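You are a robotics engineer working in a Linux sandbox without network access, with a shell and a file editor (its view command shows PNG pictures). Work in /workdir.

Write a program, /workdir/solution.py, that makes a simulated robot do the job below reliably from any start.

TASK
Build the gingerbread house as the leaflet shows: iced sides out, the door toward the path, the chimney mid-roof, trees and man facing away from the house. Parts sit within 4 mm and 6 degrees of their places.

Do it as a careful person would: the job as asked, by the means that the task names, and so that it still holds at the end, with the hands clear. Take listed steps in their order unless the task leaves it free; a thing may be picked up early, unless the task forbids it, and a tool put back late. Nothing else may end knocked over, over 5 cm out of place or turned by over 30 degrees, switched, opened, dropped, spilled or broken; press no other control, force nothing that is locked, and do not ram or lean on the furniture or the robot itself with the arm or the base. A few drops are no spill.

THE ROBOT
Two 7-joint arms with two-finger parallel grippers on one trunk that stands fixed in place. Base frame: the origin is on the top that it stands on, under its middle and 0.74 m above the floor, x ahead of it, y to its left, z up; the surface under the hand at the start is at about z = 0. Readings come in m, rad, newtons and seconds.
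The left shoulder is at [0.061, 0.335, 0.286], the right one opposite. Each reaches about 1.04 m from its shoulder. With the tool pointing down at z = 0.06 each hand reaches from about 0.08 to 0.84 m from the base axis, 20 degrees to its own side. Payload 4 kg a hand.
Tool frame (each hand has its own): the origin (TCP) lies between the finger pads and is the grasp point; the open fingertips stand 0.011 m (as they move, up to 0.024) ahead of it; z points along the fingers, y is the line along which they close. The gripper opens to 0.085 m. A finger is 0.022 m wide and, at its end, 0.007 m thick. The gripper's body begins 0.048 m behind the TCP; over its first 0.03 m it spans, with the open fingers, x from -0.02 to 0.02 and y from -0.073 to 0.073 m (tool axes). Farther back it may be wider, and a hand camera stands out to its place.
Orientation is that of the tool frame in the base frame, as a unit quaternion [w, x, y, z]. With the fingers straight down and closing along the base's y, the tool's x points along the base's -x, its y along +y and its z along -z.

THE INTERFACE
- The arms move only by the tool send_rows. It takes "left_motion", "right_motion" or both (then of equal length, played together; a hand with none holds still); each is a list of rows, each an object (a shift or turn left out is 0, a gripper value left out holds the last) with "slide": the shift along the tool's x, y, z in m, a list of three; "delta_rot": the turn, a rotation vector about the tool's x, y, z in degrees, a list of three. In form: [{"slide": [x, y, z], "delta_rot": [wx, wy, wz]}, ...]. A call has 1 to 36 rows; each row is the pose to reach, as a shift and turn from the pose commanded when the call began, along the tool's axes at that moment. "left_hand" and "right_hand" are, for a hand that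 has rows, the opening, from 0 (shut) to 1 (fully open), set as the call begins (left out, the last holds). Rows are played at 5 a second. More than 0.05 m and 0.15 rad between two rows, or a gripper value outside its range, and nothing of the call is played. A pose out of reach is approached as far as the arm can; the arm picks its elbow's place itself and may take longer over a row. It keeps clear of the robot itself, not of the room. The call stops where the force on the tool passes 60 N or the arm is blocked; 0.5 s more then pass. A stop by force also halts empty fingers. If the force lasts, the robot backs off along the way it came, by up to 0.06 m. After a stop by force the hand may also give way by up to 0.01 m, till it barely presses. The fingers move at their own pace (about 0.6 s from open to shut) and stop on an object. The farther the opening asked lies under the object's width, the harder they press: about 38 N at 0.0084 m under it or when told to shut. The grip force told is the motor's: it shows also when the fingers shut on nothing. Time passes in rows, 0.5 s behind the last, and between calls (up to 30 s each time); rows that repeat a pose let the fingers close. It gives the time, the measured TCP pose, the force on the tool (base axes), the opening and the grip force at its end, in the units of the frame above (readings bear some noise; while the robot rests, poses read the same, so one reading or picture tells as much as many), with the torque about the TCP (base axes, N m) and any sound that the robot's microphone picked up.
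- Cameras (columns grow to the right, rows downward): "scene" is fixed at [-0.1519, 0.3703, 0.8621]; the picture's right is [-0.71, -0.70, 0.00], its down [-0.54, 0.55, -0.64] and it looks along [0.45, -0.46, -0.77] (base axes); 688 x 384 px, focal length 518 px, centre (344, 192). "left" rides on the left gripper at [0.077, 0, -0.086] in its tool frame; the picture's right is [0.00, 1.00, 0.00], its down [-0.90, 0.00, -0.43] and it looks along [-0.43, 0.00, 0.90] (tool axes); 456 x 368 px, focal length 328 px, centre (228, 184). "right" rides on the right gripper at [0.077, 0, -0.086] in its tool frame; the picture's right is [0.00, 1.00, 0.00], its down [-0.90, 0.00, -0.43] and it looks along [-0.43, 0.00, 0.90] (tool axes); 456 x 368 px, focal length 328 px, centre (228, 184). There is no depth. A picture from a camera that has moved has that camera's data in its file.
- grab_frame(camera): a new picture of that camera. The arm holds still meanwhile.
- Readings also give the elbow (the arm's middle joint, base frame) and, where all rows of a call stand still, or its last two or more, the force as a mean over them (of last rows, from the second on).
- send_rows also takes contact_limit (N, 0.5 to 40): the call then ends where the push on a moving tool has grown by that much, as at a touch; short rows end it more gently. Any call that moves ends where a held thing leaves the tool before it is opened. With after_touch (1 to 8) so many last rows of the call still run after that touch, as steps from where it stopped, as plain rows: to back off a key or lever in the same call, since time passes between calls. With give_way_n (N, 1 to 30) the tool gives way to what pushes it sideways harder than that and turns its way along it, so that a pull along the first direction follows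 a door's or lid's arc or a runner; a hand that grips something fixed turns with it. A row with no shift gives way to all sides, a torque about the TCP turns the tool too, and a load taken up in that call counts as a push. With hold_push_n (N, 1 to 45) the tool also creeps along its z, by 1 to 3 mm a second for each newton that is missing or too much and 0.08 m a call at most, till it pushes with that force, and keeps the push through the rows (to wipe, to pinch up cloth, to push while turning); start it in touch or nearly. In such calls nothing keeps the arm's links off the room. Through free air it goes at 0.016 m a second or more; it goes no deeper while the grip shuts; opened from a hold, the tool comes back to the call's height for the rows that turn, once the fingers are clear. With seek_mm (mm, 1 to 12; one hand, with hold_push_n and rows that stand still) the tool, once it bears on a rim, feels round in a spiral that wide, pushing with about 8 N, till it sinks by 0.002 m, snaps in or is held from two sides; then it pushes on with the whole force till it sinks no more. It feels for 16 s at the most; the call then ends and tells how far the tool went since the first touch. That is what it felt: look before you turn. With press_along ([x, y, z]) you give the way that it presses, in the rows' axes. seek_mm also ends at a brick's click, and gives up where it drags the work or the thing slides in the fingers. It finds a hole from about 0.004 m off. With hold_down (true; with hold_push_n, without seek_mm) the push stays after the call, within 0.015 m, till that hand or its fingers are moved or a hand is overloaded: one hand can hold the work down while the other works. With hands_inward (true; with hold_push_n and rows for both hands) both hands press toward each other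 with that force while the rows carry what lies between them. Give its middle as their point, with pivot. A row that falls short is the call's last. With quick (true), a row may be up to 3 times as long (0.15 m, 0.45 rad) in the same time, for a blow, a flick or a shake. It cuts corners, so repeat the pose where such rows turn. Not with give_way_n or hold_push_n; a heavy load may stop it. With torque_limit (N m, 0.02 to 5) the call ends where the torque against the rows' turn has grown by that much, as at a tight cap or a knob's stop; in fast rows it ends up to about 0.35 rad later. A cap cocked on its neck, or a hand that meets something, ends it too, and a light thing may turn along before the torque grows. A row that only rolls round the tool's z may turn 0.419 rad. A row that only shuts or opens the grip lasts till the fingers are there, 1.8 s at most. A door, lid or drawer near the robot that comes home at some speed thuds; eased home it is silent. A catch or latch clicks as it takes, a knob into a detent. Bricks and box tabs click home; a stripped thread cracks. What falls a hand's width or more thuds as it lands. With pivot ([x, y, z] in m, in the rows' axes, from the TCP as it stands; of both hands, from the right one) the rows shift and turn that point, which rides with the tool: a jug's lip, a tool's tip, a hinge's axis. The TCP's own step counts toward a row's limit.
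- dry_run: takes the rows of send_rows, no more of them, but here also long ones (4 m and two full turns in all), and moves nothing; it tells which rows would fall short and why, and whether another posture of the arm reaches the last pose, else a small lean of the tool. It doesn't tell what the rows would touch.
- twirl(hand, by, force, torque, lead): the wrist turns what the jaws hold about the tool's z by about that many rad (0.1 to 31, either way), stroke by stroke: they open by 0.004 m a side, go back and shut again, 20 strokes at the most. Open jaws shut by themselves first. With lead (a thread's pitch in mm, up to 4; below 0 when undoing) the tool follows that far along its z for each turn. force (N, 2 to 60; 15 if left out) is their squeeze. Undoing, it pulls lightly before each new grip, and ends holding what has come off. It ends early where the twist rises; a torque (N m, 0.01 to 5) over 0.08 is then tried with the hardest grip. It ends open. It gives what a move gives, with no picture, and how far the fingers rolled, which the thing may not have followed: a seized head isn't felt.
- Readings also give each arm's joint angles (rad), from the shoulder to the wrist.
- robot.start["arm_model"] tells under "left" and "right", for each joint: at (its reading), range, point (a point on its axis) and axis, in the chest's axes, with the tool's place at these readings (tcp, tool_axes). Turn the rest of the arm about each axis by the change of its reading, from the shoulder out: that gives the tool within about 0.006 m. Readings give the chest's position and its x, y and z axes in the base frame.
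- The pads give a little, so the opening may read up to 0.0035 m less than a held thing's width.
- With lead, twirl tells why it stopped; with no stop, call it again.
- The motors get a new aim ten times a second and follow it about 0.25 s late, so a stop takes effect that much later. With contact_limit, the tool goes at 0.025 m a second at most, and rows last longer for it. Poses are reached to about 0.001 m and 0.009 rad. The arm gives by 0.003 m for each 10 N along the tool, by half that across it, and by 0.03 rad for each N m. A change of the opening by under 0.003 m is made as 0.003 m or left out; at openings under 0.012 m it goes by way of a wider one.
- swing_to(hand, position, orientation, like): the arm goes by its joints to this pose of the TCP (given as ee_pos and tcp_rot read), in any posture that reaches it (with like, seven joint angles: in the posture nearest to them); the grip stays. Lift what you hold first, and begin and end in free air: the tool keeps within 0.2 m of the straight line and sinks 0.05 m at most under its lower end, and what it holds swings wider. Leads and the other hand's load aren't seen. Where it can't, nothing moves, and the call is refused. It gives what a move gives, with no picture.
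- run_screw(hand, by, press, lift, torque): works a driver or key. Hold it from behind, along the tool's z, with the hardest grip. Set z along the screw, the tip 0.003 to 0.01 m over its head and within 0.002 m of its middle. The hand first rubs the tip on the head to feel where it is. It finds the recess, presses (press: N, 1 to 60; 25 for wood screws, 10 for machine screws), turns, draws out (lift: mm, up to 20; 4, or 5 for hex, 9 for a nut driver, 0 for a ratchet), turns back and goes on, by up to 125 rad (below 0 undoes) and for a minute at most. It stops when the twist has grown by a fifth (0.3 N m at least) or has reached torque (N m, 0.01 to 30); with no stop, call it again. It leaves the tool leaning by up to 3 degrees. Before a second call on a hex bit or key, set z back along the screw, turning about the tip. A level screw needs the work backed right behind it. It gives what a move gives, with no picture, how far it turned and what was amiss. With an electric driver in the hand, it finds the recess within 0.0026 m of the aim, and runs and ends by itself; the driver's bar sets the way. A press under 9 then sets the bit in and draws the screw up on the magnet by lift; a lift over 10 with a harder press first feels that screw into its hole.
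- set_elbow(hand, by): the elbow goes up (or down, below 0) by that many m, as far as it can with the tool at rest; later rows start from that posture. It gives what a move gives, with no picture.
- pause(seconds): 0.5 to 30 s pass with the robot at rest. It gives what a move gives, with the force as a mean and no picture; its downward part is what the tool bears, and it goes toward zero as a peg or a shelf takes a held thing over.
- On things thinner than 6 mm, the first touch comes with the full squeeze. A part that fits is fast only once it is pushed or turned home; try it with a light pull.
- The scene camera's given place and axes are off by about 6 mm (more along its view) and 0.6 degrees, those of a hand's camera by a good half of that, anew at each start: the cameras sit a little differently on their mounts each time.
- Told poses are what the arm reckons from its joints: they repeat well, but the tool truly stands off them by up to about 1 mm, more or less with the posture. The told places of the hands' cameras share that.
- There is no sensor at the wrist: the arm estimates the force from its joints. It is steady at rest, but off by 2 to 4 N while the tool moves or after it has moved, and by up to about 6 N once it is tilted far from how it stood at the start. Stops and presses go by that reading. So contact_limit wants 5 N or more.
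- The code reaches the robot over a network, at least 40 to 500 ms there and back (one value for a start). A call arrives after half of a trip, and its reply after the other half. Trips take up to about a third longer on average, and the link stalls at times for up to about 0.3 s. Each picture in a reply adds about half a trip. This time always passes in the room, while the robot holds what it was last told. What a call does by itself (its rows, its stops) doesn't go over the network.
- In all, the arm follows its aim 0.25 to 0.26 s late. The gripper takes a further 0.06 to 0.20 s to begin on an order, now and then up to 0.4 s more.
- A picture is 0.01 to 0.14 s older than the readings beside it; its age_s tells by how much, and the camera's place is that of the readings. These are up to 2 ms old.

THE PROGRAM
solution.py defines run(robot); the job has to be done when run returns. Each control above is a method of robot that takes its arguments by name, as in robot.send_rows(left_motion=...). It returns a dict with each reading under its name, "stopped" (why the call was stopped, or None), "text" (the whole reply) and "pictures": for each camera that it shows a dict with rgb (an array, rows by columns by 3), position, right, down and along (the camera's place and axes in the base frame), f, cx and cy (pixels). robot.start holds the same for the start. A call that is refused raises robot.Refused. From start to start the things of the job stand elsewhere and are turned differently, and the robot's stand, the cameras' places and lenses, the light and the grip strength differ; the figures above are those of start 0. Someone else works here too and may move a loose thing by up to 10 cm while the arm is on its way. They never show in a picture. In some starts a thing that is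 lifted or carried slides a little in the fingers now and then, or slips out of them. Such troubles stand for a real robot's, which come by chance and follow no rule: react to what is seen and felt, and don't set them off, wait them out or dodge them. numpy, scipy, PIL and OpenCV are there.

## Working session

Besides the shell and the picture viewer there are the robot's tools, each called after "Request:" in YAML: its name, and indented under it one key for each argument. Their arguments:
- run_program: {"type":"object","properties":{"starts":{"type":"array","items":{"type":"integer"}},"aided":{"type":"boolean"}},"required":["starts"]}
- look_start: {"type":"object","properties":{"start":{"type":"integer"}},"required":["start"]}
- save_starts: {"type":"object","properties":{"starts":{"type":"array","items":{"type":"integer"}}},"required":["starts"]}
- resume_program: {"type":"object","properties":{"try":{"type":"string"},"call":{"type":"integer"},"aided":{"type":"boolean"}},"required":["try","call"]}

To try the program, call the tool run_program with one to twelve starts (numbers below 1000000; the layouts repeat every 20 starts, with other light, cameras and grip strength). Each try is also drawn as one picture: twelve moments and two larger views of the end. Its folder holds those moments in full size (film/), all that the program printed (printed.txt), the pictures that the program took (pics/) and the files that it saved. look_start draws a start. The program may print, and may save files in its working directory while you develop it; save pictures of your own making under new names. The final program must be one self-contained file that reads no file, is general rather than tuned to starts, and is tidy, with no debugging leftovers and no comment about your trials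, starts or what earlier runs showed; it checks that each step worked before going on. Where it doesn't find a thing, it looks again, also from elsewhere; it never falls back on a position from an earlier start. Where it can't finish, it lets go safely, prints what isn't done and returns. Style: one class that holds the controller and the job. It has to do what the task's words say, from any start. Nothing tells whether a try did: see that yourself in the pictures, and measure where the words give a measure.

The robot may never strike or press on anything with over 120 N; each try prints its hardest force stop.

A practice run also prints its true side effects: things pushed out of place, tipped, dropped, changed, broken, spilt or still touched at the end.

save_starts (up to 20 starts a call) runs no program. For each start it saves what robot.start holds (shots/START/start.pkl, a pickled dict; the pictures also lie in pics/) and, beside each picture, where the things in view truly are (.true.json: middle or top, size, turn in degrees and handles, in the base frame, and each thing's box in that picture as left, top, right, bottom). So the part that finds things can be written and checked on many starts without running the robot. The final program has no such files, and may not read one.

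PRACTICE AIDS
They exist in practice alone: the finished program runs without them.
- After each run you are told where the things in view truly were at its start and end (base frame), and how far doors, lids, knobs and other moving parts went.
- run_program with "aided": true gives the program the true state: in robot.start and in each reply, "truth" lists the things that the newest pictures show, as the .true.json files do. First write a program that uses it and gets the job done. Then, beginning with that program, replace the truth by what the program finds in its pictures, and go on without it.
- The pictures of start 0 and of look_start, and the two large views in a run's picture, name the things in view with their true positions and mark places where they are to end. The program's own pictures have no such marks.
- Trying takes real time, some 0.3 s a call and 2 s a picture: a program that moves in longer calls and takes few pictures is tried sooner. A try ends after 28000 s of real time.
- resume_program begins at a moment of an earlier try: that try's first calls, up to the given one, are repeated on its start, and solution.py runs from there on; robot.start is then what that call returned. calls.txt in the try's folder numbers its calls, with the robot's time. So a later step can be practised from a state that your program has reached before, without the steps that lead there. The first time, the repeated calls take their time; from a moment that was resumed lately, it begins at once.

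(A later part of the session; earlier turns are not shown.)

```bash
cd /workdir; cat src/f_job.py
```

```text
# ---------------------------------------------------------------- the job

RIDGE = shift(0, 30, 100)
SLOPE = turn(x=-50) @ shift(0, -3, -73.2)
# The leaflet's steps: the part, its pose on the cake board, how far it slides down into place and
# on how many of the first steps it rests.
STEPS = [("wall", SLOTS["wall"][0], 9, 0), ("wall", SLOTS["wall"][1], 9, 0),
         ("door gable", shift(y=-10), 63, 2), ("window gable", shift(y=70) @ turn(z=180), 63, 2),
         ("roof", RIDGE @ turn(z=90) @ SLOPE, 17, 4), ("roof", RIDGE @ turn(z=-90) @ SLOPE, 17, 4),
         ("chimney", shift(0, 30, 95.5), 12, 6),
         ("tree", SLOTS["tree"][0], 9, 0), ("tree", SLOTS["tree"][1], 9, 0), ("man", SLOTS["man"][0], 9, 0)]
FAMILIES = [("door gable", "window gable"), ("wall",), ("roof",), ("tree", "man"), ("chimney",)]
BOARD_TOP, CAKE_TOP = 12.0, 22.0
HOVER = 70.0
HAND_OVER = 6.0
AKIN = (25, 25, 30, 10, 10, 10)
WIGGLES = [(0, 0), (0, 0), (1.3, 0), (-1.3, 0), (0, 1.2), (0, -1.2)]
TRIES, SETBACKS = 7, 16


class Setback(Exception):
    """A step did not go as planned."""


class HouseBuilder:
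    def __init__(self, robot):
        self.robot = robot
        self.rng = np.random.default_rng(0)
        self.hands = [SimpleNamespace(name=name, arm=arm_of(robot.start, name), bias=np.zeros(3), mount=np.eye(4),
                                      tint=None, load=None, parked=False,
                                      park=shift(270, 500 * side, 300) @ turn(z=130 * side) @ DOWN)
                      for name, side in (("left", 1), ("right", -1))]
        self.steps = [SimpleNamespace(kind=kind, entry=entry, rests_on=rests_on, part=None, tries=0,
                                      poses=[pose, pose @ turn(z=180)] if kind == "chimney" else [pose])
                      for kind, pose, entry, rests_on in STEPS]
        self.parts = [SimpleNamespace(kind=step.kind, pose=None, last=None) for step in self.steps]
        self.cake = self.board = None
        self.doubts = []
        self.read(robot.start)

    # ------------------------------------------------------------ moving the hands

    def read(self, reply):
        for hand in self.hands:
            rotation = Rotation.from_quat(np.roll(reply[f"{hand.name}_tcp_rot"], -1)).as_matrix()
            hand.pose = frame(rotation, 1000 * np.array(reply[f"{hand.name}_ee_pos"]) + hand.bias)
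            hand.joints = np.array(reply[f"{hand.name}_joint angles"])
            hand.opening = 1000 * reply[f"{hand.name}_gripper_width"]
            hand.squeeze = reply[f"{hand.name}_gripper_force"]
            if hand.load:
                hand.load.part.pose = hand.pose @ hand.load.pose

    def other(self, hand):
        return self.hands[hand is self.hands[0]]

    def rows(self, hand, poses):
        steps = [offset(hand.pose, pose) for pose in poses]
        rows = [{"slide": (step[:3] / 1000).tolist(), "delta_rot": step[3:].tolist()} for step in steps]
        return {f"{hand.name}_motion": rows}

    def play(self, hand, poses, **options):
        """Sends the tool through the poses. Tells whether it got to the last one without a touch."""
        hand.parked = False
        for first in range(0, len(poses), 20):
            some = poses[first:first + 20]
            reply = self.robot.send_rows(**self.rows(hand, some + some[-1:]), **options)
            self.read(reply)
            stop = reply["stopped"] or ""
            if hand.load and "left the tool" in stop:
                raise self.dropped(hand)
            if stop and "contact_limit" in options:
                return False
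            if stop or norm(offset(hand.pose, some[-1])) > 6:
                raise Setback(f"the {hand.name} hand did not get where it was sent")
        return True

    def in_reach(self, hand, poses):
        """Whether the robot itself expects to get through these poses."""
        some = poses[::-(len(poses) // 36 + 1)][::-1]
        return "fall short" not in self.robot.dry_run(**self.rows(hand, some))["text"]

    def move(self, hand, pose, length=15.0, **options):
        return self.play(hand, between(hand.pose, pose, length), **options)

    def set_fingers(self, hand, opening):
        self.read(self.robot.send_rows(**self.rows(hand, [hand.pose] * 3), **{f"{hand.name}_hand": opening / 85}))

    def route(self, hand, target):
        """Poses that lead to the target the way that the joints like, over whatever stands between."""
        strain, joints = posture(hand.arm, target)
        if np.isinf(strain):
            raise Setback(f"the {hand.name} hand cannot reach where it should go")
        shares, now = np.linspace(0, 1, 25), unmirrored(hand.joints)
        path = forward(hand.arm, now + np.outer(shares, joints - now))[0]
        first, last = offset(path[0], hand.pose), offset(path[-1], target)
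        path = np.array([pose @ nudge(first + share * (last - first)) for pose, share in zip(path, shares)])
        path[:, 2, 3] = np.linspace(hand.pose[2, 3], target[2, 3], len(path))
        lifts = self.lifts(self.bulk(hand), path)
        needed = maximum_filter(np.where(lifts > 0, path[:, 2, 3] + lifts, 0), 9)
        path[:, 2, 3] = uniform_filter(np.maximum(path[:, 2, 3], needed), 5, mode="nearest")
        length, angle = (25, 5) if hand.load else (38, 6.5)
        return paced([hand.pose, *path, target], length, angle)

    def raise_elbow(self, hand):
        """Brings the elbow back up where turning the tool has swung it out."""
        strain, joints = posture(hand.arm, hand.pose)
        wanted, now = forward(hand.arm, np.array([joints, hand.joints]))[1][:, 3, 2]
        if np.isfinite(strain) and wanted > now + 25:
            with suppress(self.robot.Refused):
                self.read(self.robot.set_elbow(hand=hand.name, by=float(wanted - now) / 1000))

    def swing_to_park(self, hand):
        """Goes there by the joints, which puts the arm into its easiest posture."""
        orientation = np.roll(Rotation.from_matrix(hand.park[:3, :3]).as_quat(), 1)
        joints = posture(hand.arm, hand.park)[1]
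        with suppress(self.robot.Refused):
            self.read(self.robot.swing_to(hand=hand.name, position=(hand.park[:3, 3] / 1000).tolist(),
                                          orientation=orientation.tolist(), like=joints.tolist()))

    def travel(self, hand, target):
        """Takes the hand there in stages. An empty hand that gets stuck on the way rises and swings to its park."""
        poses, empty = self.route(hand, target), not hand.load
        try:
            for first in range(0, len(poses), 20):
                self.play(hand, poses[first:first + 20])
                self.raise_elbow(hand)
        except Setback:
            self.raise_elbow(hand)
            if empty:
                self.move(hand, shift(z=max(260 - hand.pose[2, 3], 0)) @ hand.pose)
                self.swing_to_park(hand)
            raise

    def park(self, hand):
        if not hand.parked:
            self.travel(hand, hand.park)
            if abs(hand.joints[2]) > 0.3:
                self.swing_to_park(hand)
            hand.parked = True

    # ------------------------------------------------------------ the room for the hands

    def ground(self, points, inset=0.0):
        """The height of the table or board under the points, if each board were that much smaller all round."""
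        heights = np.zeros(points.shape[:-1])
        for pose, half in ((self.board, (149, 329)), (self.cake, (99.5, 99.5))):
            if pose is not None:
                heights[(np.abs(moved(inv(pose), points)[..., :2]) + inset < half).all(axis=-1)] = pose[2, 3]
        return heights

    def floor(self, points):
        """The ground, with a slope behind the parts board that keeps the hands off the leaflet."""
        if self.board is None:
            return self.ground(points)
        return np.maximum(self.ground(points), ((moved(inv(self.board), points)[..., 0] - 158) / 0.45).clip(0, 270))

    def things(self, without=()):
        """Kind and pose of the boards and of the parts whose places are known."""
        parts = [(part.kind, part.pose) for part in self.parts if all(part is not skipped for skipped in without)]
        boards = [("table", self.board), ("board", self.board), ("cake", self.cake)]
        return [(kind, pose) for kind, pose in boards + parts if pose is not None]

    def obstacles(self, without=()):
        clouds = [moved(pose, shape_of(kind).cloud) for kind, pose in self.things(without)]
        cloud = np.concatenate([np.zeros((0, 3)), *clouds])
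        return cloud[cloud[:, 2] > self.ground(cloud) + 2]

    def sunk(self, points, inset=0.0):
        """How far the deepest of the points lies under the ground."""
        return (self.ground(points, inset) - points[:, 2]).max()

    def squared(self, kind, pose):
        """The nearest pose in which such a part rests squarely on the ground."""
        shape, up = shape_of(kind), pose[2, :3]
        tilt = Rotation.align_vectors(up, up * (np.abs(up) == np.abs(up).max()))[0]
        pose = pose @ shift(*shape.middle) @ frame(tilt.as_matrix()) @ shift(*-shape.middle)
        return shift(z=self.sunk(moved(pose, shape.corners))) @ pose

    def bulk(self, hand):
        """Points all over the hand and its load, in the tool frame."""
        points = hand_shape(round(hand.opening)).cloud
        return np.r_[points, moved(hand.load.pose, shape_of(hand.load.part.kind).cloud[::3])] if hand.load else points

    def lifts(self, points, poses, margin=30, without=()):
        """How much higher each pose has to be for these points to keep that margin from everything."""
        corner, cell = np.array([-200, -800]), 5
        grid = np.mgrid[corner[0]:1000:cell, corner[1]:800:cell, 0:1].squeeze(3).transpose(1, 2, 0).astype(float)
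        heights = self.floor(grid).clip(115 if margin and any(part.pose is None for part in self.parts) else 0)

        def cells(cloud):
            index = ((cloud[..., :2] - corner) / cell).round().astype(int).clip(0, np.array(heights.shape) - 1)
            return index[..., 0], index[..., 1]

        cloud = self.obstacles([*without, *(hand.load.part for hand in self.hands if hand.load)])
        np.maximum.at(heights, cells(cloud), cloud[:, 2])
        heights = cv2.dilate(heights, cv2.getStructuringElement(cv2.MORPH_ELLIPSE, (margin // 3 + 1,) * 2))
        clouds = np.array([moved(pose, points) for pose in poses])
        return (heights[cells(clouds)] + margin - clouds[..., 2]).max(axis=1)

    # ------------------------------------------------------------ looking

    def look(self, hand):
        picture = self.robot.grab_frame(camera=hand.name)["pictures"][hand.name]
        told = frame(true_rotation([picture[axis] for axis in ("right", "down", "along")]),
                     1000 * np.array(picture["position"]))
        tool = told @ inv(CAMERA)
        hand.bias, hand.pose = hand.bias + tool[:3, 3] - hand.pose[:3, 3], tool
        white = white_of(picture["rgb"])
        rgb = (picture["rgb"] / (white if hand.tint is None else hand.tint * white.mean())).astype(np.float32)
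        return SimpleNamespace(pose=told @ hand.mount, tool=tool, rgb=rgb, shares=colour_shares(rgb),
                               focal=picture["f"], centre=np.array([picture["cx"], picture["cy"]]) - 0.5,
                               tint=white / white.mean(),
                               hands=[(hand_shape(round(each.opening)), each.pose) for each in self.hands])

    def look_at(self, hand, point, distance, yaw, tilt=0.0):
        """A picture of the point from that far, or farther where things stand in the way; None if out of reach."""
        poses = [shift(*point) @ turn(z=yaw) @ turn(y=tilt) @ DOWN @ frame(CAMERA[:3, :3]) @ shift(z=-distance - more)
                 @ inv(CAMERA) for more in range(0, 120, 20)]
        for pose, lift in zip(poses, self.lifts(self.bulk(hand), poses)):
            if lift <= 0 and np.isfinite(posture(hand.arm, pose)[0]):
                self.travel(hand, pose)
                return self.look(hand)
        return None

    def looks(self, hand, aims):
        """Pictures with the open hand; the aims' yaws count toward the hand's own side."""
        self.park(self.other(hand))
        if hand.opening < 80:
            self.set_fingers(hand, 85)
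        views = [self.look_at(hand, point, distance, yaw * hand.arm.side, tilt) for point, distance, yaw, tilt in aims]
        return [view for view in views if view]

    def ring(self, hand):
        """Pictures of the cake board from three sides."""
        return self.looks(hand, [(self.cake[:3, 3] + (0, aside * hand.arm.side, 0), distance, yaw, 10)
                                 for aside, distance, yaw in ((-20, 300, 90), (50, 250, 180), (50, 250, 0))])

    def backdrops(self, views, things):
        """For each picture, a drawing of the hands and of these things."""
        drawings = []
        for view in views:
            drawings.append(blank(view.rgb.shape[:2]))
            for shape, pose in view.hands + [(shape_of(kind), pose) for kind, pose in things]:
                draw(drawings[-1], view, shape, pose)
        return drawings

    def evidence(self, views, things):
        backdrops = self.backdrops(views, things)
        return views, backdrops, [score_planes(view, backdrop) for view, backdrop in zip(views, backdrops)]

    # ------------------------------------------------------------ knowing where things are

    def find_board(self, views, kind, colour, top, things):
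        """The fit of the cake board or parts board, wherever it lies."""
        evidence = self.evidence(views, things)
        grid = np.mgrid[40:600:5, -450:450:5, 0:1].reshape(3, -1).T + (0, 0, top + 2)
        spots = likely_spots(*evidence, grid, colour)
        bottom = top + shape_of(kind).corners[:, 2].min()
        guesses = seek(*evidence, kind, colour, spots, lambda points: np.full(points.shape[:-1], bottom), self.rng)
        found = best_fit(*evidence, kind, guesses) if guesses else None
        return levelled(found.pose, top) if found and found.support > 0.38 else None

    def find_cake(self, hand):
        for y, yaw in ((0, 90), (180, 90), (-180, 90), (0, 10), (0, 170)):
            views = self.looks(hand, [((320, y * hand.arm.side, 20), 380, yaw, 0)])
            pose = self.find_board(views, "cake", PINK, CAKE_TOP, []) if views else None
            if pose is not None:
                return self.put_cake(pose)
        raise Setback("the cake board is not to be seen")

    def put_cake(self, pose):
        """Notes where the cake board lies, and with it all that stands on it."""
        for step in self.steps:
            if step.part:
                step.part.pose = pose @ inv(self.cake) @ step.part.pose
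        self.cake = pose

    def calibrate(self, hand, views):
        """Finds how the camera truly sits on its mount, from pictures of the cake board. Tells whether it could."""
        backdrops, fits = self.backdrops(views, [(step.kind, step.part.pose) for step in self.steps if step.part]), []
< truncated lines 281-549 >
... back in (0, 15)])
        best = (np.inf, None, None)
        for grasp in grasps_of(step.kind):
            if grasp.cost + 2 > best[0]:
                break
            gap = min(hand_gap(grasp.pose @ shift(z=-back), grasp.opening, fingers) for back in (0, 25))
            if gap <= 4:
                continue
            cost = grasp.cost + max(12 - gap, 0) / 3 + self.best_goal(taker, grasp, step, cloud)[0]
            if cost + 2 >= best[0]:
                continue
            across = unit(grasp.pose[:3, 2] - held[:3, 2]) * giver.arm.side
            up = -grasp.pose[:3, 2] - held[:3, 2] + 0.1 * held[:3, 0]
            up = unit(up - across * (up @ across))
            upright = frame(np.array([np.cross(across, up), across, up])) @ shift(*-shape_of(step.kind).middle)
            points = np.r_[moved(held, open_hand), moved(grasp.pose, open_hand), shape_of(step.kind).corners]
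            pitches = range(0, 360, 45) if grasp.pose[:3, 2] @ held[:3, 2] < -0.9 else (-25, 0, 25)
            poses = [shift(x, y, 100) @ turn(y=pitch) @ upright
                     for x, y, pitch in product((290, 370), (-150, 150), pitches)]
            for pose, lift in zip(poses, self.lifts(points, poses)):
                pose = shift(z=lift + 1) @ pose
                strain = sum(max(posture(hand.arm, pose @ tool @ shift(z=-back))[0] for back in (0, 120))
                             for hand, tool in ((giver, held), (taker, grasp.pose)))
                if cost + strain + pose[2, 3] / 100 < best[0]:
                    best = (cost + strain + pose[2, 3] / 100, grasp, pose)
        return best

    # ------------------------------------------------------------ handling parts

    def dropped(self, hand):
        load, hand.load = hand.load, None
        load.part.last, load.part.pose = load.source, None
        return Setback(f"the {load.part.kind} slipped out of the {hand.name} hand")

    def withdraw(self, hand, distance=HOVER):
        """Opens the fingers and draws them back along themselves."""
        hand.load = None
        self.set_fingers(hand, hand.grasp.opening)
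        clear = hand.pose @ shift(z=-30)
        self.play(hand, between(hand.pose, clear, 8) + between(clear, hand.pose @ shift(z=-distance), 20))

    def close_up(self, hand, part):
        """Measures a part from close by; where the picture allows it, as resting squarely on the ground."""
        views, before = [self.look(hand)], part.pose
        found = self.refit(part, views, (3, 3, 2, 2, 2, 3))
        if not found.sure:
            raise Setback(f"the {part.kind} is not where it was")
        part.pose = self.squared(part.kind, found.pose)
        upright = np.abs(part.pose[2, :3]) > 0.5
        resting = self.refit(part, views, np.r_[np.where(upright, 0.4, 3), np.where(upright, 3, 0.2)])
        at_rest = (norm(offset(found.pose, resting.pose)) < 8 and resting.support > found.support - 0.04
                   and norm((before - resting.pose)[2, :3]) < 0.055)
        part.pose = resting.pose if at_rest else found.pose

    def approach(self, hand, part, grasp, distance=HOVER):
        """Opens the fingers for the grasp, starting from shut, and brings them that far before the part."""
        hand.grasp = grasp
        self.set_fingers(hand, 0)
        self.set_fingers(hand, grasp.opening)
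        self.travel(hand, part.pose @ grasp.pose @ shift(z=-distance))

    def shove(self, hand, part, push):
        """From the hand's place above: sets the shut fingers down 8 mm from the part and pushes it along."""
        way = unit(push[:3, 3])
        if self.move(hand, part.pose @ hand.grasp.pose, 5, contact_limit=7):
            self.move(hand, shift(*8 * way) @ push @ hand.pose, 3, contact_limit=6)
            self.move(hand, shift(*-4 * way) @ hand.pose)
        self.withdraw(hand)
        part.last, part.pose = push @ part.pose, None

    def grip(self, hand, part):
        """From the hand's place before the part: looks at it once more, closes in and grips it lightly."""
        grasp = hand.grasp
        for _ in range(3):
            self.close_up(hand, part)
            source, tool = part.pose, part.pose @ grasp.pose
            if norm(offset(hand.pose, tool @ shift(z=-HOVER))) < 5:
                break
            self.move(hand, tool @ shift(z=-HOVER))
        near = tool @ shift(z=10 - HOVER)
        self.play(hand, between(hand.pose, near, 5) + between(near, tool, 5), contact_limit=7)
        for tighter in (0, 0.9, 1.8, 2.7) if norm(offset(hand.pose, tool)[:3]) < 4 else ():
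            self.set_fingers(hand, grasp.shut - tighter)
            if hand.squeeze > (4.3 if grasp.hold == "edge" else 2):
                hold = nudge(offset(hand.pose, tool) * (1, 0, 1, 0, 1, 0)) @ inv(grasp.pose)
                hand.load = SimpleNamespace(part=part, source=source, first=hold, pose=hold, rim=None)
                if grasp.hold == "face":
                    hand.load.rim = note_rim(*self.behind_load(hand, self.look(hand)), hold)
                return
            self.set_fingers(hand, grasp.opening)
        self.withdraw(hand)
        raise Setback(f"the {hand.name} hand got no hold on the {part.kind}")

    def behind_load(self, hand, view):
        return view, self.backdrops([view], self.things([hand.load.part]))[0], hand.load.part.kind

    def measure_load(self, hand, view, pressed=False):
        """Finds how the part sits in the fingers."""
        load, grasp, seen = hand.load, hand.grasp, self.behind_load(hand, view)
        squeeze = (min(hand.opening / grasp.width, 1) - 1.01, 0.25 / grasp.width)
        if load.rim:
            slips, spread = (find_slip(*seen, load.rim, pressed), load.rim.slip), (0.1, 0.5, 0.1, 0.7, 0.1, 0.7)
            found, as_before = (fit_held(*seen, slipped(slip[None]) @ load.first, spread, squeeze) for slip in slips)
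            if found.support < as_before.support - 0.04:
                found = as_before
            else:
                load.rim.slip = slips[0]
        else:
            found = fit_held(*seen, [load.first], (1, 0.7, 1, 1.5, 1.5, 1.5), squeeze)
            if found.support < 0.7:
                spread = (3, 1, 3, 1.5, 1.5, 1.5) if grasp.hold == "body" else (4, 1, 4, 6, 6, 6)
                shifted = fit_held(*seen, [load.first, *likely_holds(*seen, grasp)], spread, squeeze)
                if shifted.support > found.support + 0.1:
                    found, load.first = shifted, inv(view.tool) @ shifted.pose
        if found.support < 0.4:
            raise Setback(f"the {load.part.kind} sits badly in the hand") if hand.squeeze > 1 else self.dropped(hand)
        load.pose, load.part.pose = inv(view.tool) @ found.pose, found.pose

    def pick(self, hand, part):
        self.grip(hand, part)
        self.move(hand, shift(z=20) @ hand.pose, 6)
        self.move(hand, shift(z=max(self.lifts(self.bulk(hand), [hand.pose])[0], 10)) @ hand.pose, 25)
        self.measure_load(hand, self.look(hand))

    def hand_over(self, giver, step):
        taker, part = self.other(giver), giver.load.part
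        cost, grasp, pose = self.meeting(giver, giver.grasp, inv(giver.load.pose), part, step)
        if np.isinf(cost):
            raise Setback(f"the {part.kind} cannot be handed over")
        self.travel(giver, pose @ inv(giver.load.pose))
        self.measure_load(giver, self.look(giver))
        self.approach(taker, part, grasp, 120)
        self.move(taker, part.pose @ grasp.pose @ shift(z=-HOVER))
        self.grip(taker, part)
        self.withdraw(giver, 120)
        self.park(giver)
        self.measure_load(taker, self.look(taker))

    def place_for(self, hand, step):
        """The load's pose on the cake board, given how it now sits in the fingers."""
        grasp = altered(hand.grasp, pose=inv(hand.load.pose))
        cost, pose = self.best_goal(hand, grasp, step, self.obstacles([hand.load.part]), 0)
        if np.isinf(cost):
            raise Setback(f"the {step.kind} has moved in the fingers so that it cannot be set in")
        return pose @ shift(z=1.3 if step.kind == "roof" else 0)

    def tool_over(self, hand, place, height):
        return shift(z=height) @ self.cake @ place @ inv(hand.load.pose)

    def line_up(self, hand, step, place):
        """Brings the load close over its place, measuring both anew on the way down."""
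        for height, allowed in ((step.entry + 40, 4), (step.entry + 6, 1.5)):
            for _ in range(3):
                if norm(offset(hand.pose, self.tool_over(hand, place, height))) > 2:
                    self.move(hand, self.tool_over(hand, place, height), 10)
                view = self.look(hand)
                self.measure_load(hand, view)
                self.track_cake([view], step)
                goal, pose = self.cake @ place, hand.load.part.pose
                if norm(np.r_[(goal - pose)[:2, 3], offset(pose, goal)[3:]]) < allowed:
                    break
                self.place_for(hand, step)

    def seat(self, hand, step, place):
        """Lowers the load till it is home; where it catches, again a little to the side. Tells whether it is home."""
        load, height, tilt, aside = hand.load, step.entry + 3, 0.0, np.zeros(2)
        for wiggle, allowed in zip(WIGGLES, np.linspace(0.75, 1.4, len(WIGGLES))):
            aside = aside + (1.2 * np.sign(tilt), 0) if abs(tilt) > 1.5 else np.array(wiggle)
            depth = 4 + load.rim.slip[1].clip(0, 4) if load.rim and step.kind != "roof" else 1.5
            top, near, home = (self.tool_over(hand, place @ shift(*aside), z) for z in (height, min(height, 9), -depth))
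            self.move(hand, top, 3)
            self.play(hand, between(top, near, 3) + between(near, home, 1.5), contact_limit=6)
            self.measure_load(hand, self.look(hand), pressed=True)
            height, tilt = (load.part.pose - self.cake @ place)[2, 3], offset(self.cake @ place, load.part.pose)[4]
            load.part.pose = shift(z=max(-height, 0)) @ load.part.pose  # nothing can sink below its seat
            if self.miss(step, load.part.pose) < allowed:
                return True
            height += 3
        self.move(hand, shift(z=max(step.entry + 15 - height, 5)) @ hand.pose, 5)
        return False

    def set_in(self, hand, step):
        """Lines the load up over its place, lowers it till it is seated and lets go."""
        place = self.place_for(hand, step)
        self.travel(hand, self.tool_over(hand, place, step.entry + 40))
        for _ in range(2):
            self.line_up(hand, step, place)
            if self.seat(hand, step, place):
                return self.withdraw(hand)
        raise Setback(f"the {step.kind} does not go into its place")

    def check(self, hand, part, step):
        """Measures a part that was just set in, from where the hand is and from its side."""
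        views = [self.look(hand)]
        middle = moved(part.pose, shape_of(part.kind).middle)
        outward = -part.pose[:3, 1]
        yaw = np.degrees(np.arctan2(-outward[1], -outward[0]))
        side = self.look_at(hand, middle, 200, yaw) or self.look_at(hand, middle, 200, yaw + 180)
        views += [side] if side else []
        self.track_cake(views, step)
        found = self.refit(part, views, (3, 3, 3, 3, 3, 3))
        part.pose = found.pose
        if not found.sure or self.miss(step, part.pose) > 1:
            raise Setback(f"the {part.kind} is not in its place")
        self.tick_off()

    def carry_out(self, way):
        hand, part, step = way.hand, way.part, way.step
        step.tries += 1
        self.doubts.append((hand, part.pose @ way.grasp.pose, 1))
        self.approach(hand, part, way.grasp)
        if way.push is not None:
            self.shove(hand, part, way.push)
            raise Setback(f"the {part.kind} had to be pushed to where it can be gripped")
        self.pick(hand, part)
        if way.two_hands:
            self.hand_over(hand, step)
            hand = self.other(hand)
        self.set_in(hand, step)
        self.check(hand, part, step)

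    def put_back(self, hand):
        """Lowers the load where it was taken till it touches, and lets go."""
        self.park(self.other(hand))
        tool = hand.load.source @ inv(hand.load.pose)
        self.travel(hand, shift(z=max(self.lifts(self.bulk(hand), [tool])[0], 0)) @ tool)
        self.move(hand, shift(z=self.sunk(moved(hand.pose, self.bulk(hand))) - 2) @ hand.pose, 3, contact_limit=6)
        self.withdraw(hand)

    # ------------------------------------------------------------ the whole job

    def due(self, step):
        return (not step.part and step.tries < TRIES and self.free_parts(step) and not self.covered(step)
                and all(each.part for each in self.steps[:step.rests_on]))

    def next_way(self):
        """The way to do the first step that can be done now, with the hand that isn't needed parked."""
        for step in filter(self.due, self.steps):
            while way := self.plan(step):
                hand, tool = way.hand, way.part.pose @ way.grasp.pose
                self.park(self.other(hand))
                poses = self.route(hand, tool @ shift(z=-HOVER)) + [tool, shift(z=40) @ tool]
                if self.doubt(hand, tool) >= 20 or self.in_reach(hand, poses):
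                    return way
                self.doubts.append((hand, tool, 20))
        return None

    def build(self):
        known = inspected = False
        setbacks = 0
        while setbacks < SETBACKS:
            try:
                for hand in self.hands:
                    if hand.load:
                        self.put_back(hand)
                if not known:
                    self.survey()
                way = self.next_way()
                if way:
                    inspected = False
                    self.carry_out(way)
                    known = all(step.part for step in takewhile(lambda step: step is not way.step, self.steps))
                elif inspected:
                    break
                else:
                    inspected = True
                    self.confirm_parts(self.circle_cake(min(self.hands, key=lambda hand: hand.parked)))
                    known = all(step.part for step in self.steps)
            except (Setback, self.robot.Refused) as reason:
                print(f"Looking again: {reason}.")
                setbacks, known = setbacks + 1, False
        self.finish()

    def finish(self):
        for hand in self.hands:
            try:
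                if hand.load:
                    self.put_back(hand)
                self.park(hand)
            except (Setback, self.robot.Refused) as reason:
                print(f"The {hand.name} hand stays where it is: {reason}.")
        undone = [step.kind for step in self.steps if not step.part]
        print(f"Not in place: {', '.join(undone)}." if undone else "The gingerbread house is built.")


def run(robot):
    HouseBuilder(robot).build()
```

```bash
cd /workdir; sed -n 280,552p src/f_job.py
```

```text
        backdrops, fits = self.backdrops(views, [(step.kind, step.part.pose) for step in self.steps if step.part]), []
        mount_spread = np.array((4, 4, 4, 0.5, 0.5, 0.5)) * (1 if hand.tint is None else 0.05)
        for x, y, carried in product((0, -6, 6), (0, -6, 6), (1, 0)):
            guess = shift(*views[0].pose[:2, :2] @ (x, y) * carried) @ self.cake
            fits.append(fit(views, backdrops, shape_of("cake"), guess, (8, 8, 0.3, 0.05, 0.05, 3), (12, 8, 5, 3, 2),
                            (x, y, 0, 0, 0, 0), mount_spread))
            if fits[-1].support > 0.76:
                break
        found = max(fits, key=lambda found: found.support)
        if found.support < 0.55:
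            return False
        self.put_cake(levelled(found.pose, CAKE_TOP))
        if hand.tint is None:
            hand.mount, hand.tint = found.mount, np.median([view.tint for view in views], axis=0)
            for view in views:
                view.pose = view.pose @ found.mount
        return True

    def circle_cake(self, hand):
        """Pictures from around the cake board, which is looked for if it isn't where it was."""
        for attempt in range(3):
            if attempt or self.cake is None:
                self.find_cake(hand)
            views = self.ring(hand)
            if views and self.calibrate(hand, views):
                return views
        raise Setback("the cake board is not to be made out")

    def track_cake(self, views, step):
        """Measures the cake board anew, together with the parts that the step rests on."""
        under = self.steps[:step.rests_on]
        shape = make_shape(shape_of("cake").faces
                           + [face for each in under for face in placed(each.poses[0], shape_of(each.kind).faces)])
        things = [thing for thing in self.things([each.part for each in under]) if thing[0] != "cake"]
        backdrops = self.backdrops(views, things)
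        found = max((fit(views, backdrops, shape, self.cake, (3, 3, 0.5, 0.1, 0.1, 2), reaches)
                     for reaches in ((4, 3, 2), (10, 6, 4, 2))), key=lambda found: found.support)
        if found.support < 0.55:
            raise Setback("the cake board or the house is not as it was")
        self.put_cake(levelled(found.pose, CAKE_TOP))

    def refit(self, part, views, spread):
        planes = [score_planes(view) for view in views]
        return rated_fit(views, self.backdrops(views, self.things([part])), planes, part.kind, part.pose, spread)

    def miss(self, step, pose):
        """How far a part at that pose is from the step's place; up to 1 counts as there."""
        middle = shift(*shape_of(step.kind).middle)
        errors = [offset(self.cake @ goal @ middle, pose @ middle) for goal in step.poses]
        return min(max(norm(error[:3]) / 3.3, norm(error[3:]) / 5) for error in errors)

    def tick_off(self):
        for step in self.steps:
            step.part = next((part for part in self.parts if part.kind == step.kind and part.pose is not None
                              and self.miss(step, part.pose) <= 1), None)

    def covered(self, step):
        """Whether a part stands in its place on top of this step's."""
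        return any(later.part and any(step is each for each in self.steps[:later.rests_on]) for later in self.steps)

    def confirm_parts(self, views):
        """Measures the known parts anew, from the top of the house down, and forgets those that are gone."""
        standing = [step.part for step in self.steps[::-1] if step.part]
        for part in standing + [part for part in self.parts if all(part is not each for each in standing)]:
            if part.pose is None or any(step.part is part and self.covered(step) for step in self.steps):
                continue
            found = self.refit(part, views, (4, 4, 4, 4, 4, 4))
            if found.length > 12:
                part.last, part.pose = part.pose, found.pose if found.sure else None
                self.tick_off()

    def unexplained(self, evidence):
        """Points in the room at which the pictures show gingerbread that no known part explains."""
        grid = np.mgrid[20:600:5, -450:450:5, 3:165:6].reshape(3, -1).T.astype(float)
        return likely_spots(*evidence, grid[grid[:, 2] > self.floor(grid)], BROWN)

    def usual_places(self, part):
        """Where the part was last seen, the racks, and in or beside its places on the cake board."""
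        racks = [self.board @ shift(x, y) @ turn(z=yaw) for x, y, _, _ in RACKS for yaw in (-90, 90)]
        goals = [self.cake @ shift(y=y) @ step.poses[0] for step, y in product(self.steps, range(-48, 49, 8))
                 if step.kind == part.kind and not step.part]
        return np.array(racks + goals + ([] if part.last is None else [part.last]))

    def search_parts(self, views):
        """Looks for the missing parts in their usual places, then in whatever gingerbread is left unexplained."""
        in_vain = {family: [] for family in FAMILIES}
        for attempt, family, part in product(range(4), FAMILIES, self.parts):
            if part.pose is not None or part.kind not in family:
                continue
            evidence = self.evidence(views, self.things())
            if attempt:
                spots = self.unexplained(evidence)
                for middle in in_vain[family]:
                    spots = spots[norm(spots - middle, axis=1) > 25]
                guesses = seek(*evidence, part.kind, BROWN, spots, partial(self.ground, inset=5), self.rng)
            else:
                guesses = self.usual_places(part)
                gains = agreement(*evidence, shape_of(part.kind), guesses)[0]
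                guesses = [guesses[i] for i in np.argsort(-gains)[:2] if gains[i] > 0]
            if not guesses:
                continue
            missing = {each.kind: each for each in self.parts if each.pose is None and each.kind in family}
            best = max((best_fit(*evidence, kind, guesses) for kind in missing),
                       key=lambda found: (found.sure, found.merit))
            if best.sure and best.length > 50 and self.sunk(moved(best.pose, shape_of(best.kind).corners), 5) < 6:
                missing[best.kind].kind, part.kind, part.pose = part.kind, best.kind, best.pose
            elif attempt > 1:
                in_vain[family].append(moved(guesses[0], shape_of(part.kind).middle))

    def tell_apart(self, views, parts):
        """With all the others drawn in, settles which way round each part is, and which of its family."""
        for family in FAMILIES:
            members = [part for part in parts if part.kind in family and part.pose is not None]
            fits = []
            for part in members:
                evidence = self.evidence(views, self.things([part]))
                fits.append({kind: best_fit(*evidence, kind, [part.pose]) for kind in family})
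            best = max(permutations(part.kind for part in members),
                       key=lambda kinds: sum(found[kind].merit for found, kind in zip(fits, kinds)))
            for part, found, kind in zip(members, fits, best):
                part.kind, part.pose = kind, found[kind].pose if found[kind].sure else None

    def take_stock(self, views):
        self.confirm_parts(views)
        missing = [part for part in self.parts if part.pose is None]
        self.search_parts(views)
        self.tell_apart(views, missing)
        self.tick_off()
        for part in self.parts:
            if part.pose is not None and abs(part.pose[2, 2]) < 0.1:
                resting, middle = self.squared(part.kind, part.pose), shift(*shape_of(part.kind).middle)
                if norm(offset(part.pose @ middle, resting @ middle)) < 5:
                    part.pose = resting
        return all(part.pose is not None for part in self.parts)

    def survey(self):
        """Finds the boards and all parts; while one is missing, from more places."""
        views = []
        hands = sorted(self.hands, key=lambda hand: hand.parked)
        for hand in hands:
            y = hand.arm.side
            views += self.circle_cake(hand)
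            views += self.looks(hand, [((320, 220 * y, 20), 380, 25, 0), ((320, 200 * y, 20), 380, 90, 0),
                                       ((370, 270 * y, 20), 380, 150, 0)])
        for _ in range(3):
            if self.board is None:
                self.board = self.find_board(views, "board", SLATE, BOARD_TOP, self.things())
        if self.board is None:
            raise Setback("the parts board is not to be seen")
        if self.board[0, 0] < 0:
            self.board = self.board @ turn(z=180)
        for hand in hands[::-1]:
            if self.take_stock(views):
                return
            y = hand.arm.side
            views += self.looks(hand, [((200, 300 * y, 10), 300, 100, 0), ((160, 60 * y, 10), 300, 170, 0),
                                       ((470, 60 * y, 10), 320, 10, 0), ((470, 330 * y, 10), 320, 30, 0),
                                       (self.cake[:3, 3], 280, 270, 0)])
        self.take_stock(views)

    # ------------------------------------------------------------ choosing hand and grasp

    def effort(self, hand, grasp, tool, cloud, least_gap=1.5):
        """What it costs to have the tool there with that grasp: infinite without room or reach."""
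        corners = moved(tool, hand_shape(round(grasp.width)).corners)
        if tool[2, 2] > -0.4 or (corners[:, 2] - self.floor(corners)).min() < 0.5:
            return np.inf
        gap = min(*(hand_gap(shift(z=up) @ tool, grasp.width, cloud) for up in (0, 7, 14, 21)),
                  *(hand_gap(tool @ shift(z=-back), grasp.opening, cloud) for back in (0, 25, HOVER)))
        if gap < least_gap:
            return np.inf
        strain = max(posture(hand.arm, pose)[0] for pose in (tool, shift(z=40) @ tool @ shift(z=-HOVER)))
        from_other_arm = norm((moved(tool, (0, 0, -WRIST)) - self.other(hand).arm.points[1])[:2])
        return strain + max(6 - gap, 0) ** 2 / 10 + max(200 - from_other_arm, 0) ** 2 / 900

    def doubt(self, hand, tool):
        """What speaks against gripping there: that it was tried before, or is out of reach."""
        return sum(weight for who, pose, weight in self.doubts if who is hand and norm(offset(pose, tool) / AKIN) < 1)

    def best_goal(self, hand, grasp, step, cloud, least_gap=1.5):
        """The cost and the pose of the easiest way round to set the part in."""
        costs = [self.effort(hand, grasp, self.cake @ goal @ grasp.pose, cloud, least_gap) for goal in step.poses]
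        return min(costs), step.poses[np.argmin(costs)]

    def best_way(self, step, part):
        """The hand and grasp that bring this part to its place, if need be by way of the other hand."""
        cloud, picks = self.obstacles([part]), []
        best = SimpleNamespace(cost=np.inf, step=step, part=part, push=None)
        for grasp, hand in product(grasps_on(part), self.hands):
            if grasp.cost > best.cost:
                break
            tool = part.pose @ grasp.pose
            cost = grasp.cost + self.effort(hand, grasp, tool, cloud) + self.doubt(hand, tool)
            cost += 0.1 * hand.parked + 0.5 * (part.pose[1, 3] * hand.arm.side < 0)
            if cost < best.cost:
                picks.append((cost, hand, grasp))
                cost += self.best_goal(hand, grasp, step, cloud)[0]
            if cost < best.cost:
                best = altered(best, cost=cost, hand=hand, grasp=grasp, two_hands=False)
        for cost, hand, grasp in sorted(picks, key=lambda pick: pick[0])[:8]:
            if cost + HAND_OVER < best.cost:
                cost += HAND_OVER + self.meeting(hand, grasp, grasp.pose, part, step)[0]
                if cost < best.cost:
                    best = altered(best, cost=cost, hand=hand, grasp=grasp, two_hands=True)
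        return best

    def pushes(self, part):
        """Hand, grasp and shift of each straight push with shut fingers that there is room for, the shortest first."""
        shape, cloud, pose = shape_of(part.kind), self.obstacles([part]), part.pose
        points, core = moved(pose, shape.cloud), KDTree(shape.skin - 2.5 * shape.skin_normals)
        for length, angle in product((15, 30, 45, 60), range(0, 360, 30)):
            axes = shift(*moved(pose, shape.middle)[:2]) @ turn(z=heading(pose) + angle)
            shifts = [shift(*axes[:3, 0] * done) for done in range(0, length + 1, 5)]
            lifts = self.lifts(core.data[::5], [each @ pose for each in shifts], 0, [part])
            overlaps = [(core.query(moved(inv(each @ pose), cloud), distance_upper_bound=2)[0] < 2).sum()
                        for each in shifts]
            off_board = self.ground(axes[:3, 3]) and not self.ground(moved(axes, (length, 0, 0)), 10)
            if lifts.max() > max(lifts[0], 0) + 4 or max(overlaps) > overlaps[0] + 3 or off_board:
                continue
            along, across, up = moved(inv(axes), points).T
            edge = along[np.abs(across) < 9].min()
            tip = axes @ shift(edge - 17, 0, up[(np.abs(across) < 9) & (along < edge + 4)].min() + 2)
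            options = []
            for hand, spin in product(self.hands, range(0, 360, 90)):
                tool = tip @ turn(z=spin) @ DOWN @ shift(z=-fingertip(0))
                fist = SimpleNamespace(pose=inv(pose) @ tool, width=0, opening=0)
                if hand_gap(tool, 0, points) > 1:
                    cost = max(self.effort(hand, fist, each @ tool, cloud) for each in shifts[::3])
                    options.append((cost + self.doubt(hand, tool), hand, fist, shifts[-1]))
            cost, *push = min(options, key=lambda option: option[0], default=[np.inf])
            if cost < 20:
                yield push

    def way_to_free(self, step, part):
        """A push after which a part that cannot be gripped now can be."""
        pose = part.pose
        for hand, fist, push in self.pushes(part):
            part.pose = push @ pose
            way, part.pose = self.best_way(step, part), pose
            if np.isfinite(way.cost):
                return altered(way, hand=hand, grasp=fist, push=push)
        return None

    def plan(self, step):
        """The best way to do the step that leaves a good way to do its twin, or None. Strays go first."""
        parts = self.free_parts(step)
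        twins = [each for each in self.steps if each.kind == step.kind and each is not step and not each.part]
        ways = [self.best_way(step, part) for part in parts]
        for way in ways:
            way.cost += sum(min(self.best_way(twin, part).cost, 40) for twin, part in product(twins, parts)
                            if part is not way.part)
        best = min(ways, key=lambda way: way.cost - 50 * self.strays(way.part))
        if np.isfinite(best.cost):
            return best
        return next(filter(None, (self.way_to_free(step, part) for part in parts)), None)

    def free_parts(self, step):
        return [part for part in self.parts if part.kind == step.kind and part.pose is not None
                and all(each.part is not part for each in self.steps)]

    def strays(self, part):
        """Whether the part lies over the cake board, where it is in the way."""
        corners = moved(inv(self.cake) @ part.pose, shape_of(part.kind).corners)
        return bool((np.abs(corners[:, :2]).max(axis=1) < 95).any())

    def meeting(self, giver, first, held, part, step):
        """Cost, grasp and the part's pose for handing it over; held is the giver's tool in the part's frame."""
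        taker, cloud, open_hand = self.other(giver), self.obstacles([part]), hand_shape(85).cloud
        fingers = np.concatenate([moved(held @ shift(z=-back), hand_shape(round(first.opening)).edge_points)
                                  for back in (0, 15)])
        best = (np.inf, None, None)
        for grasp in grasps_of(step.kind):
            if grasp.cost + 2 > best[0]:
```

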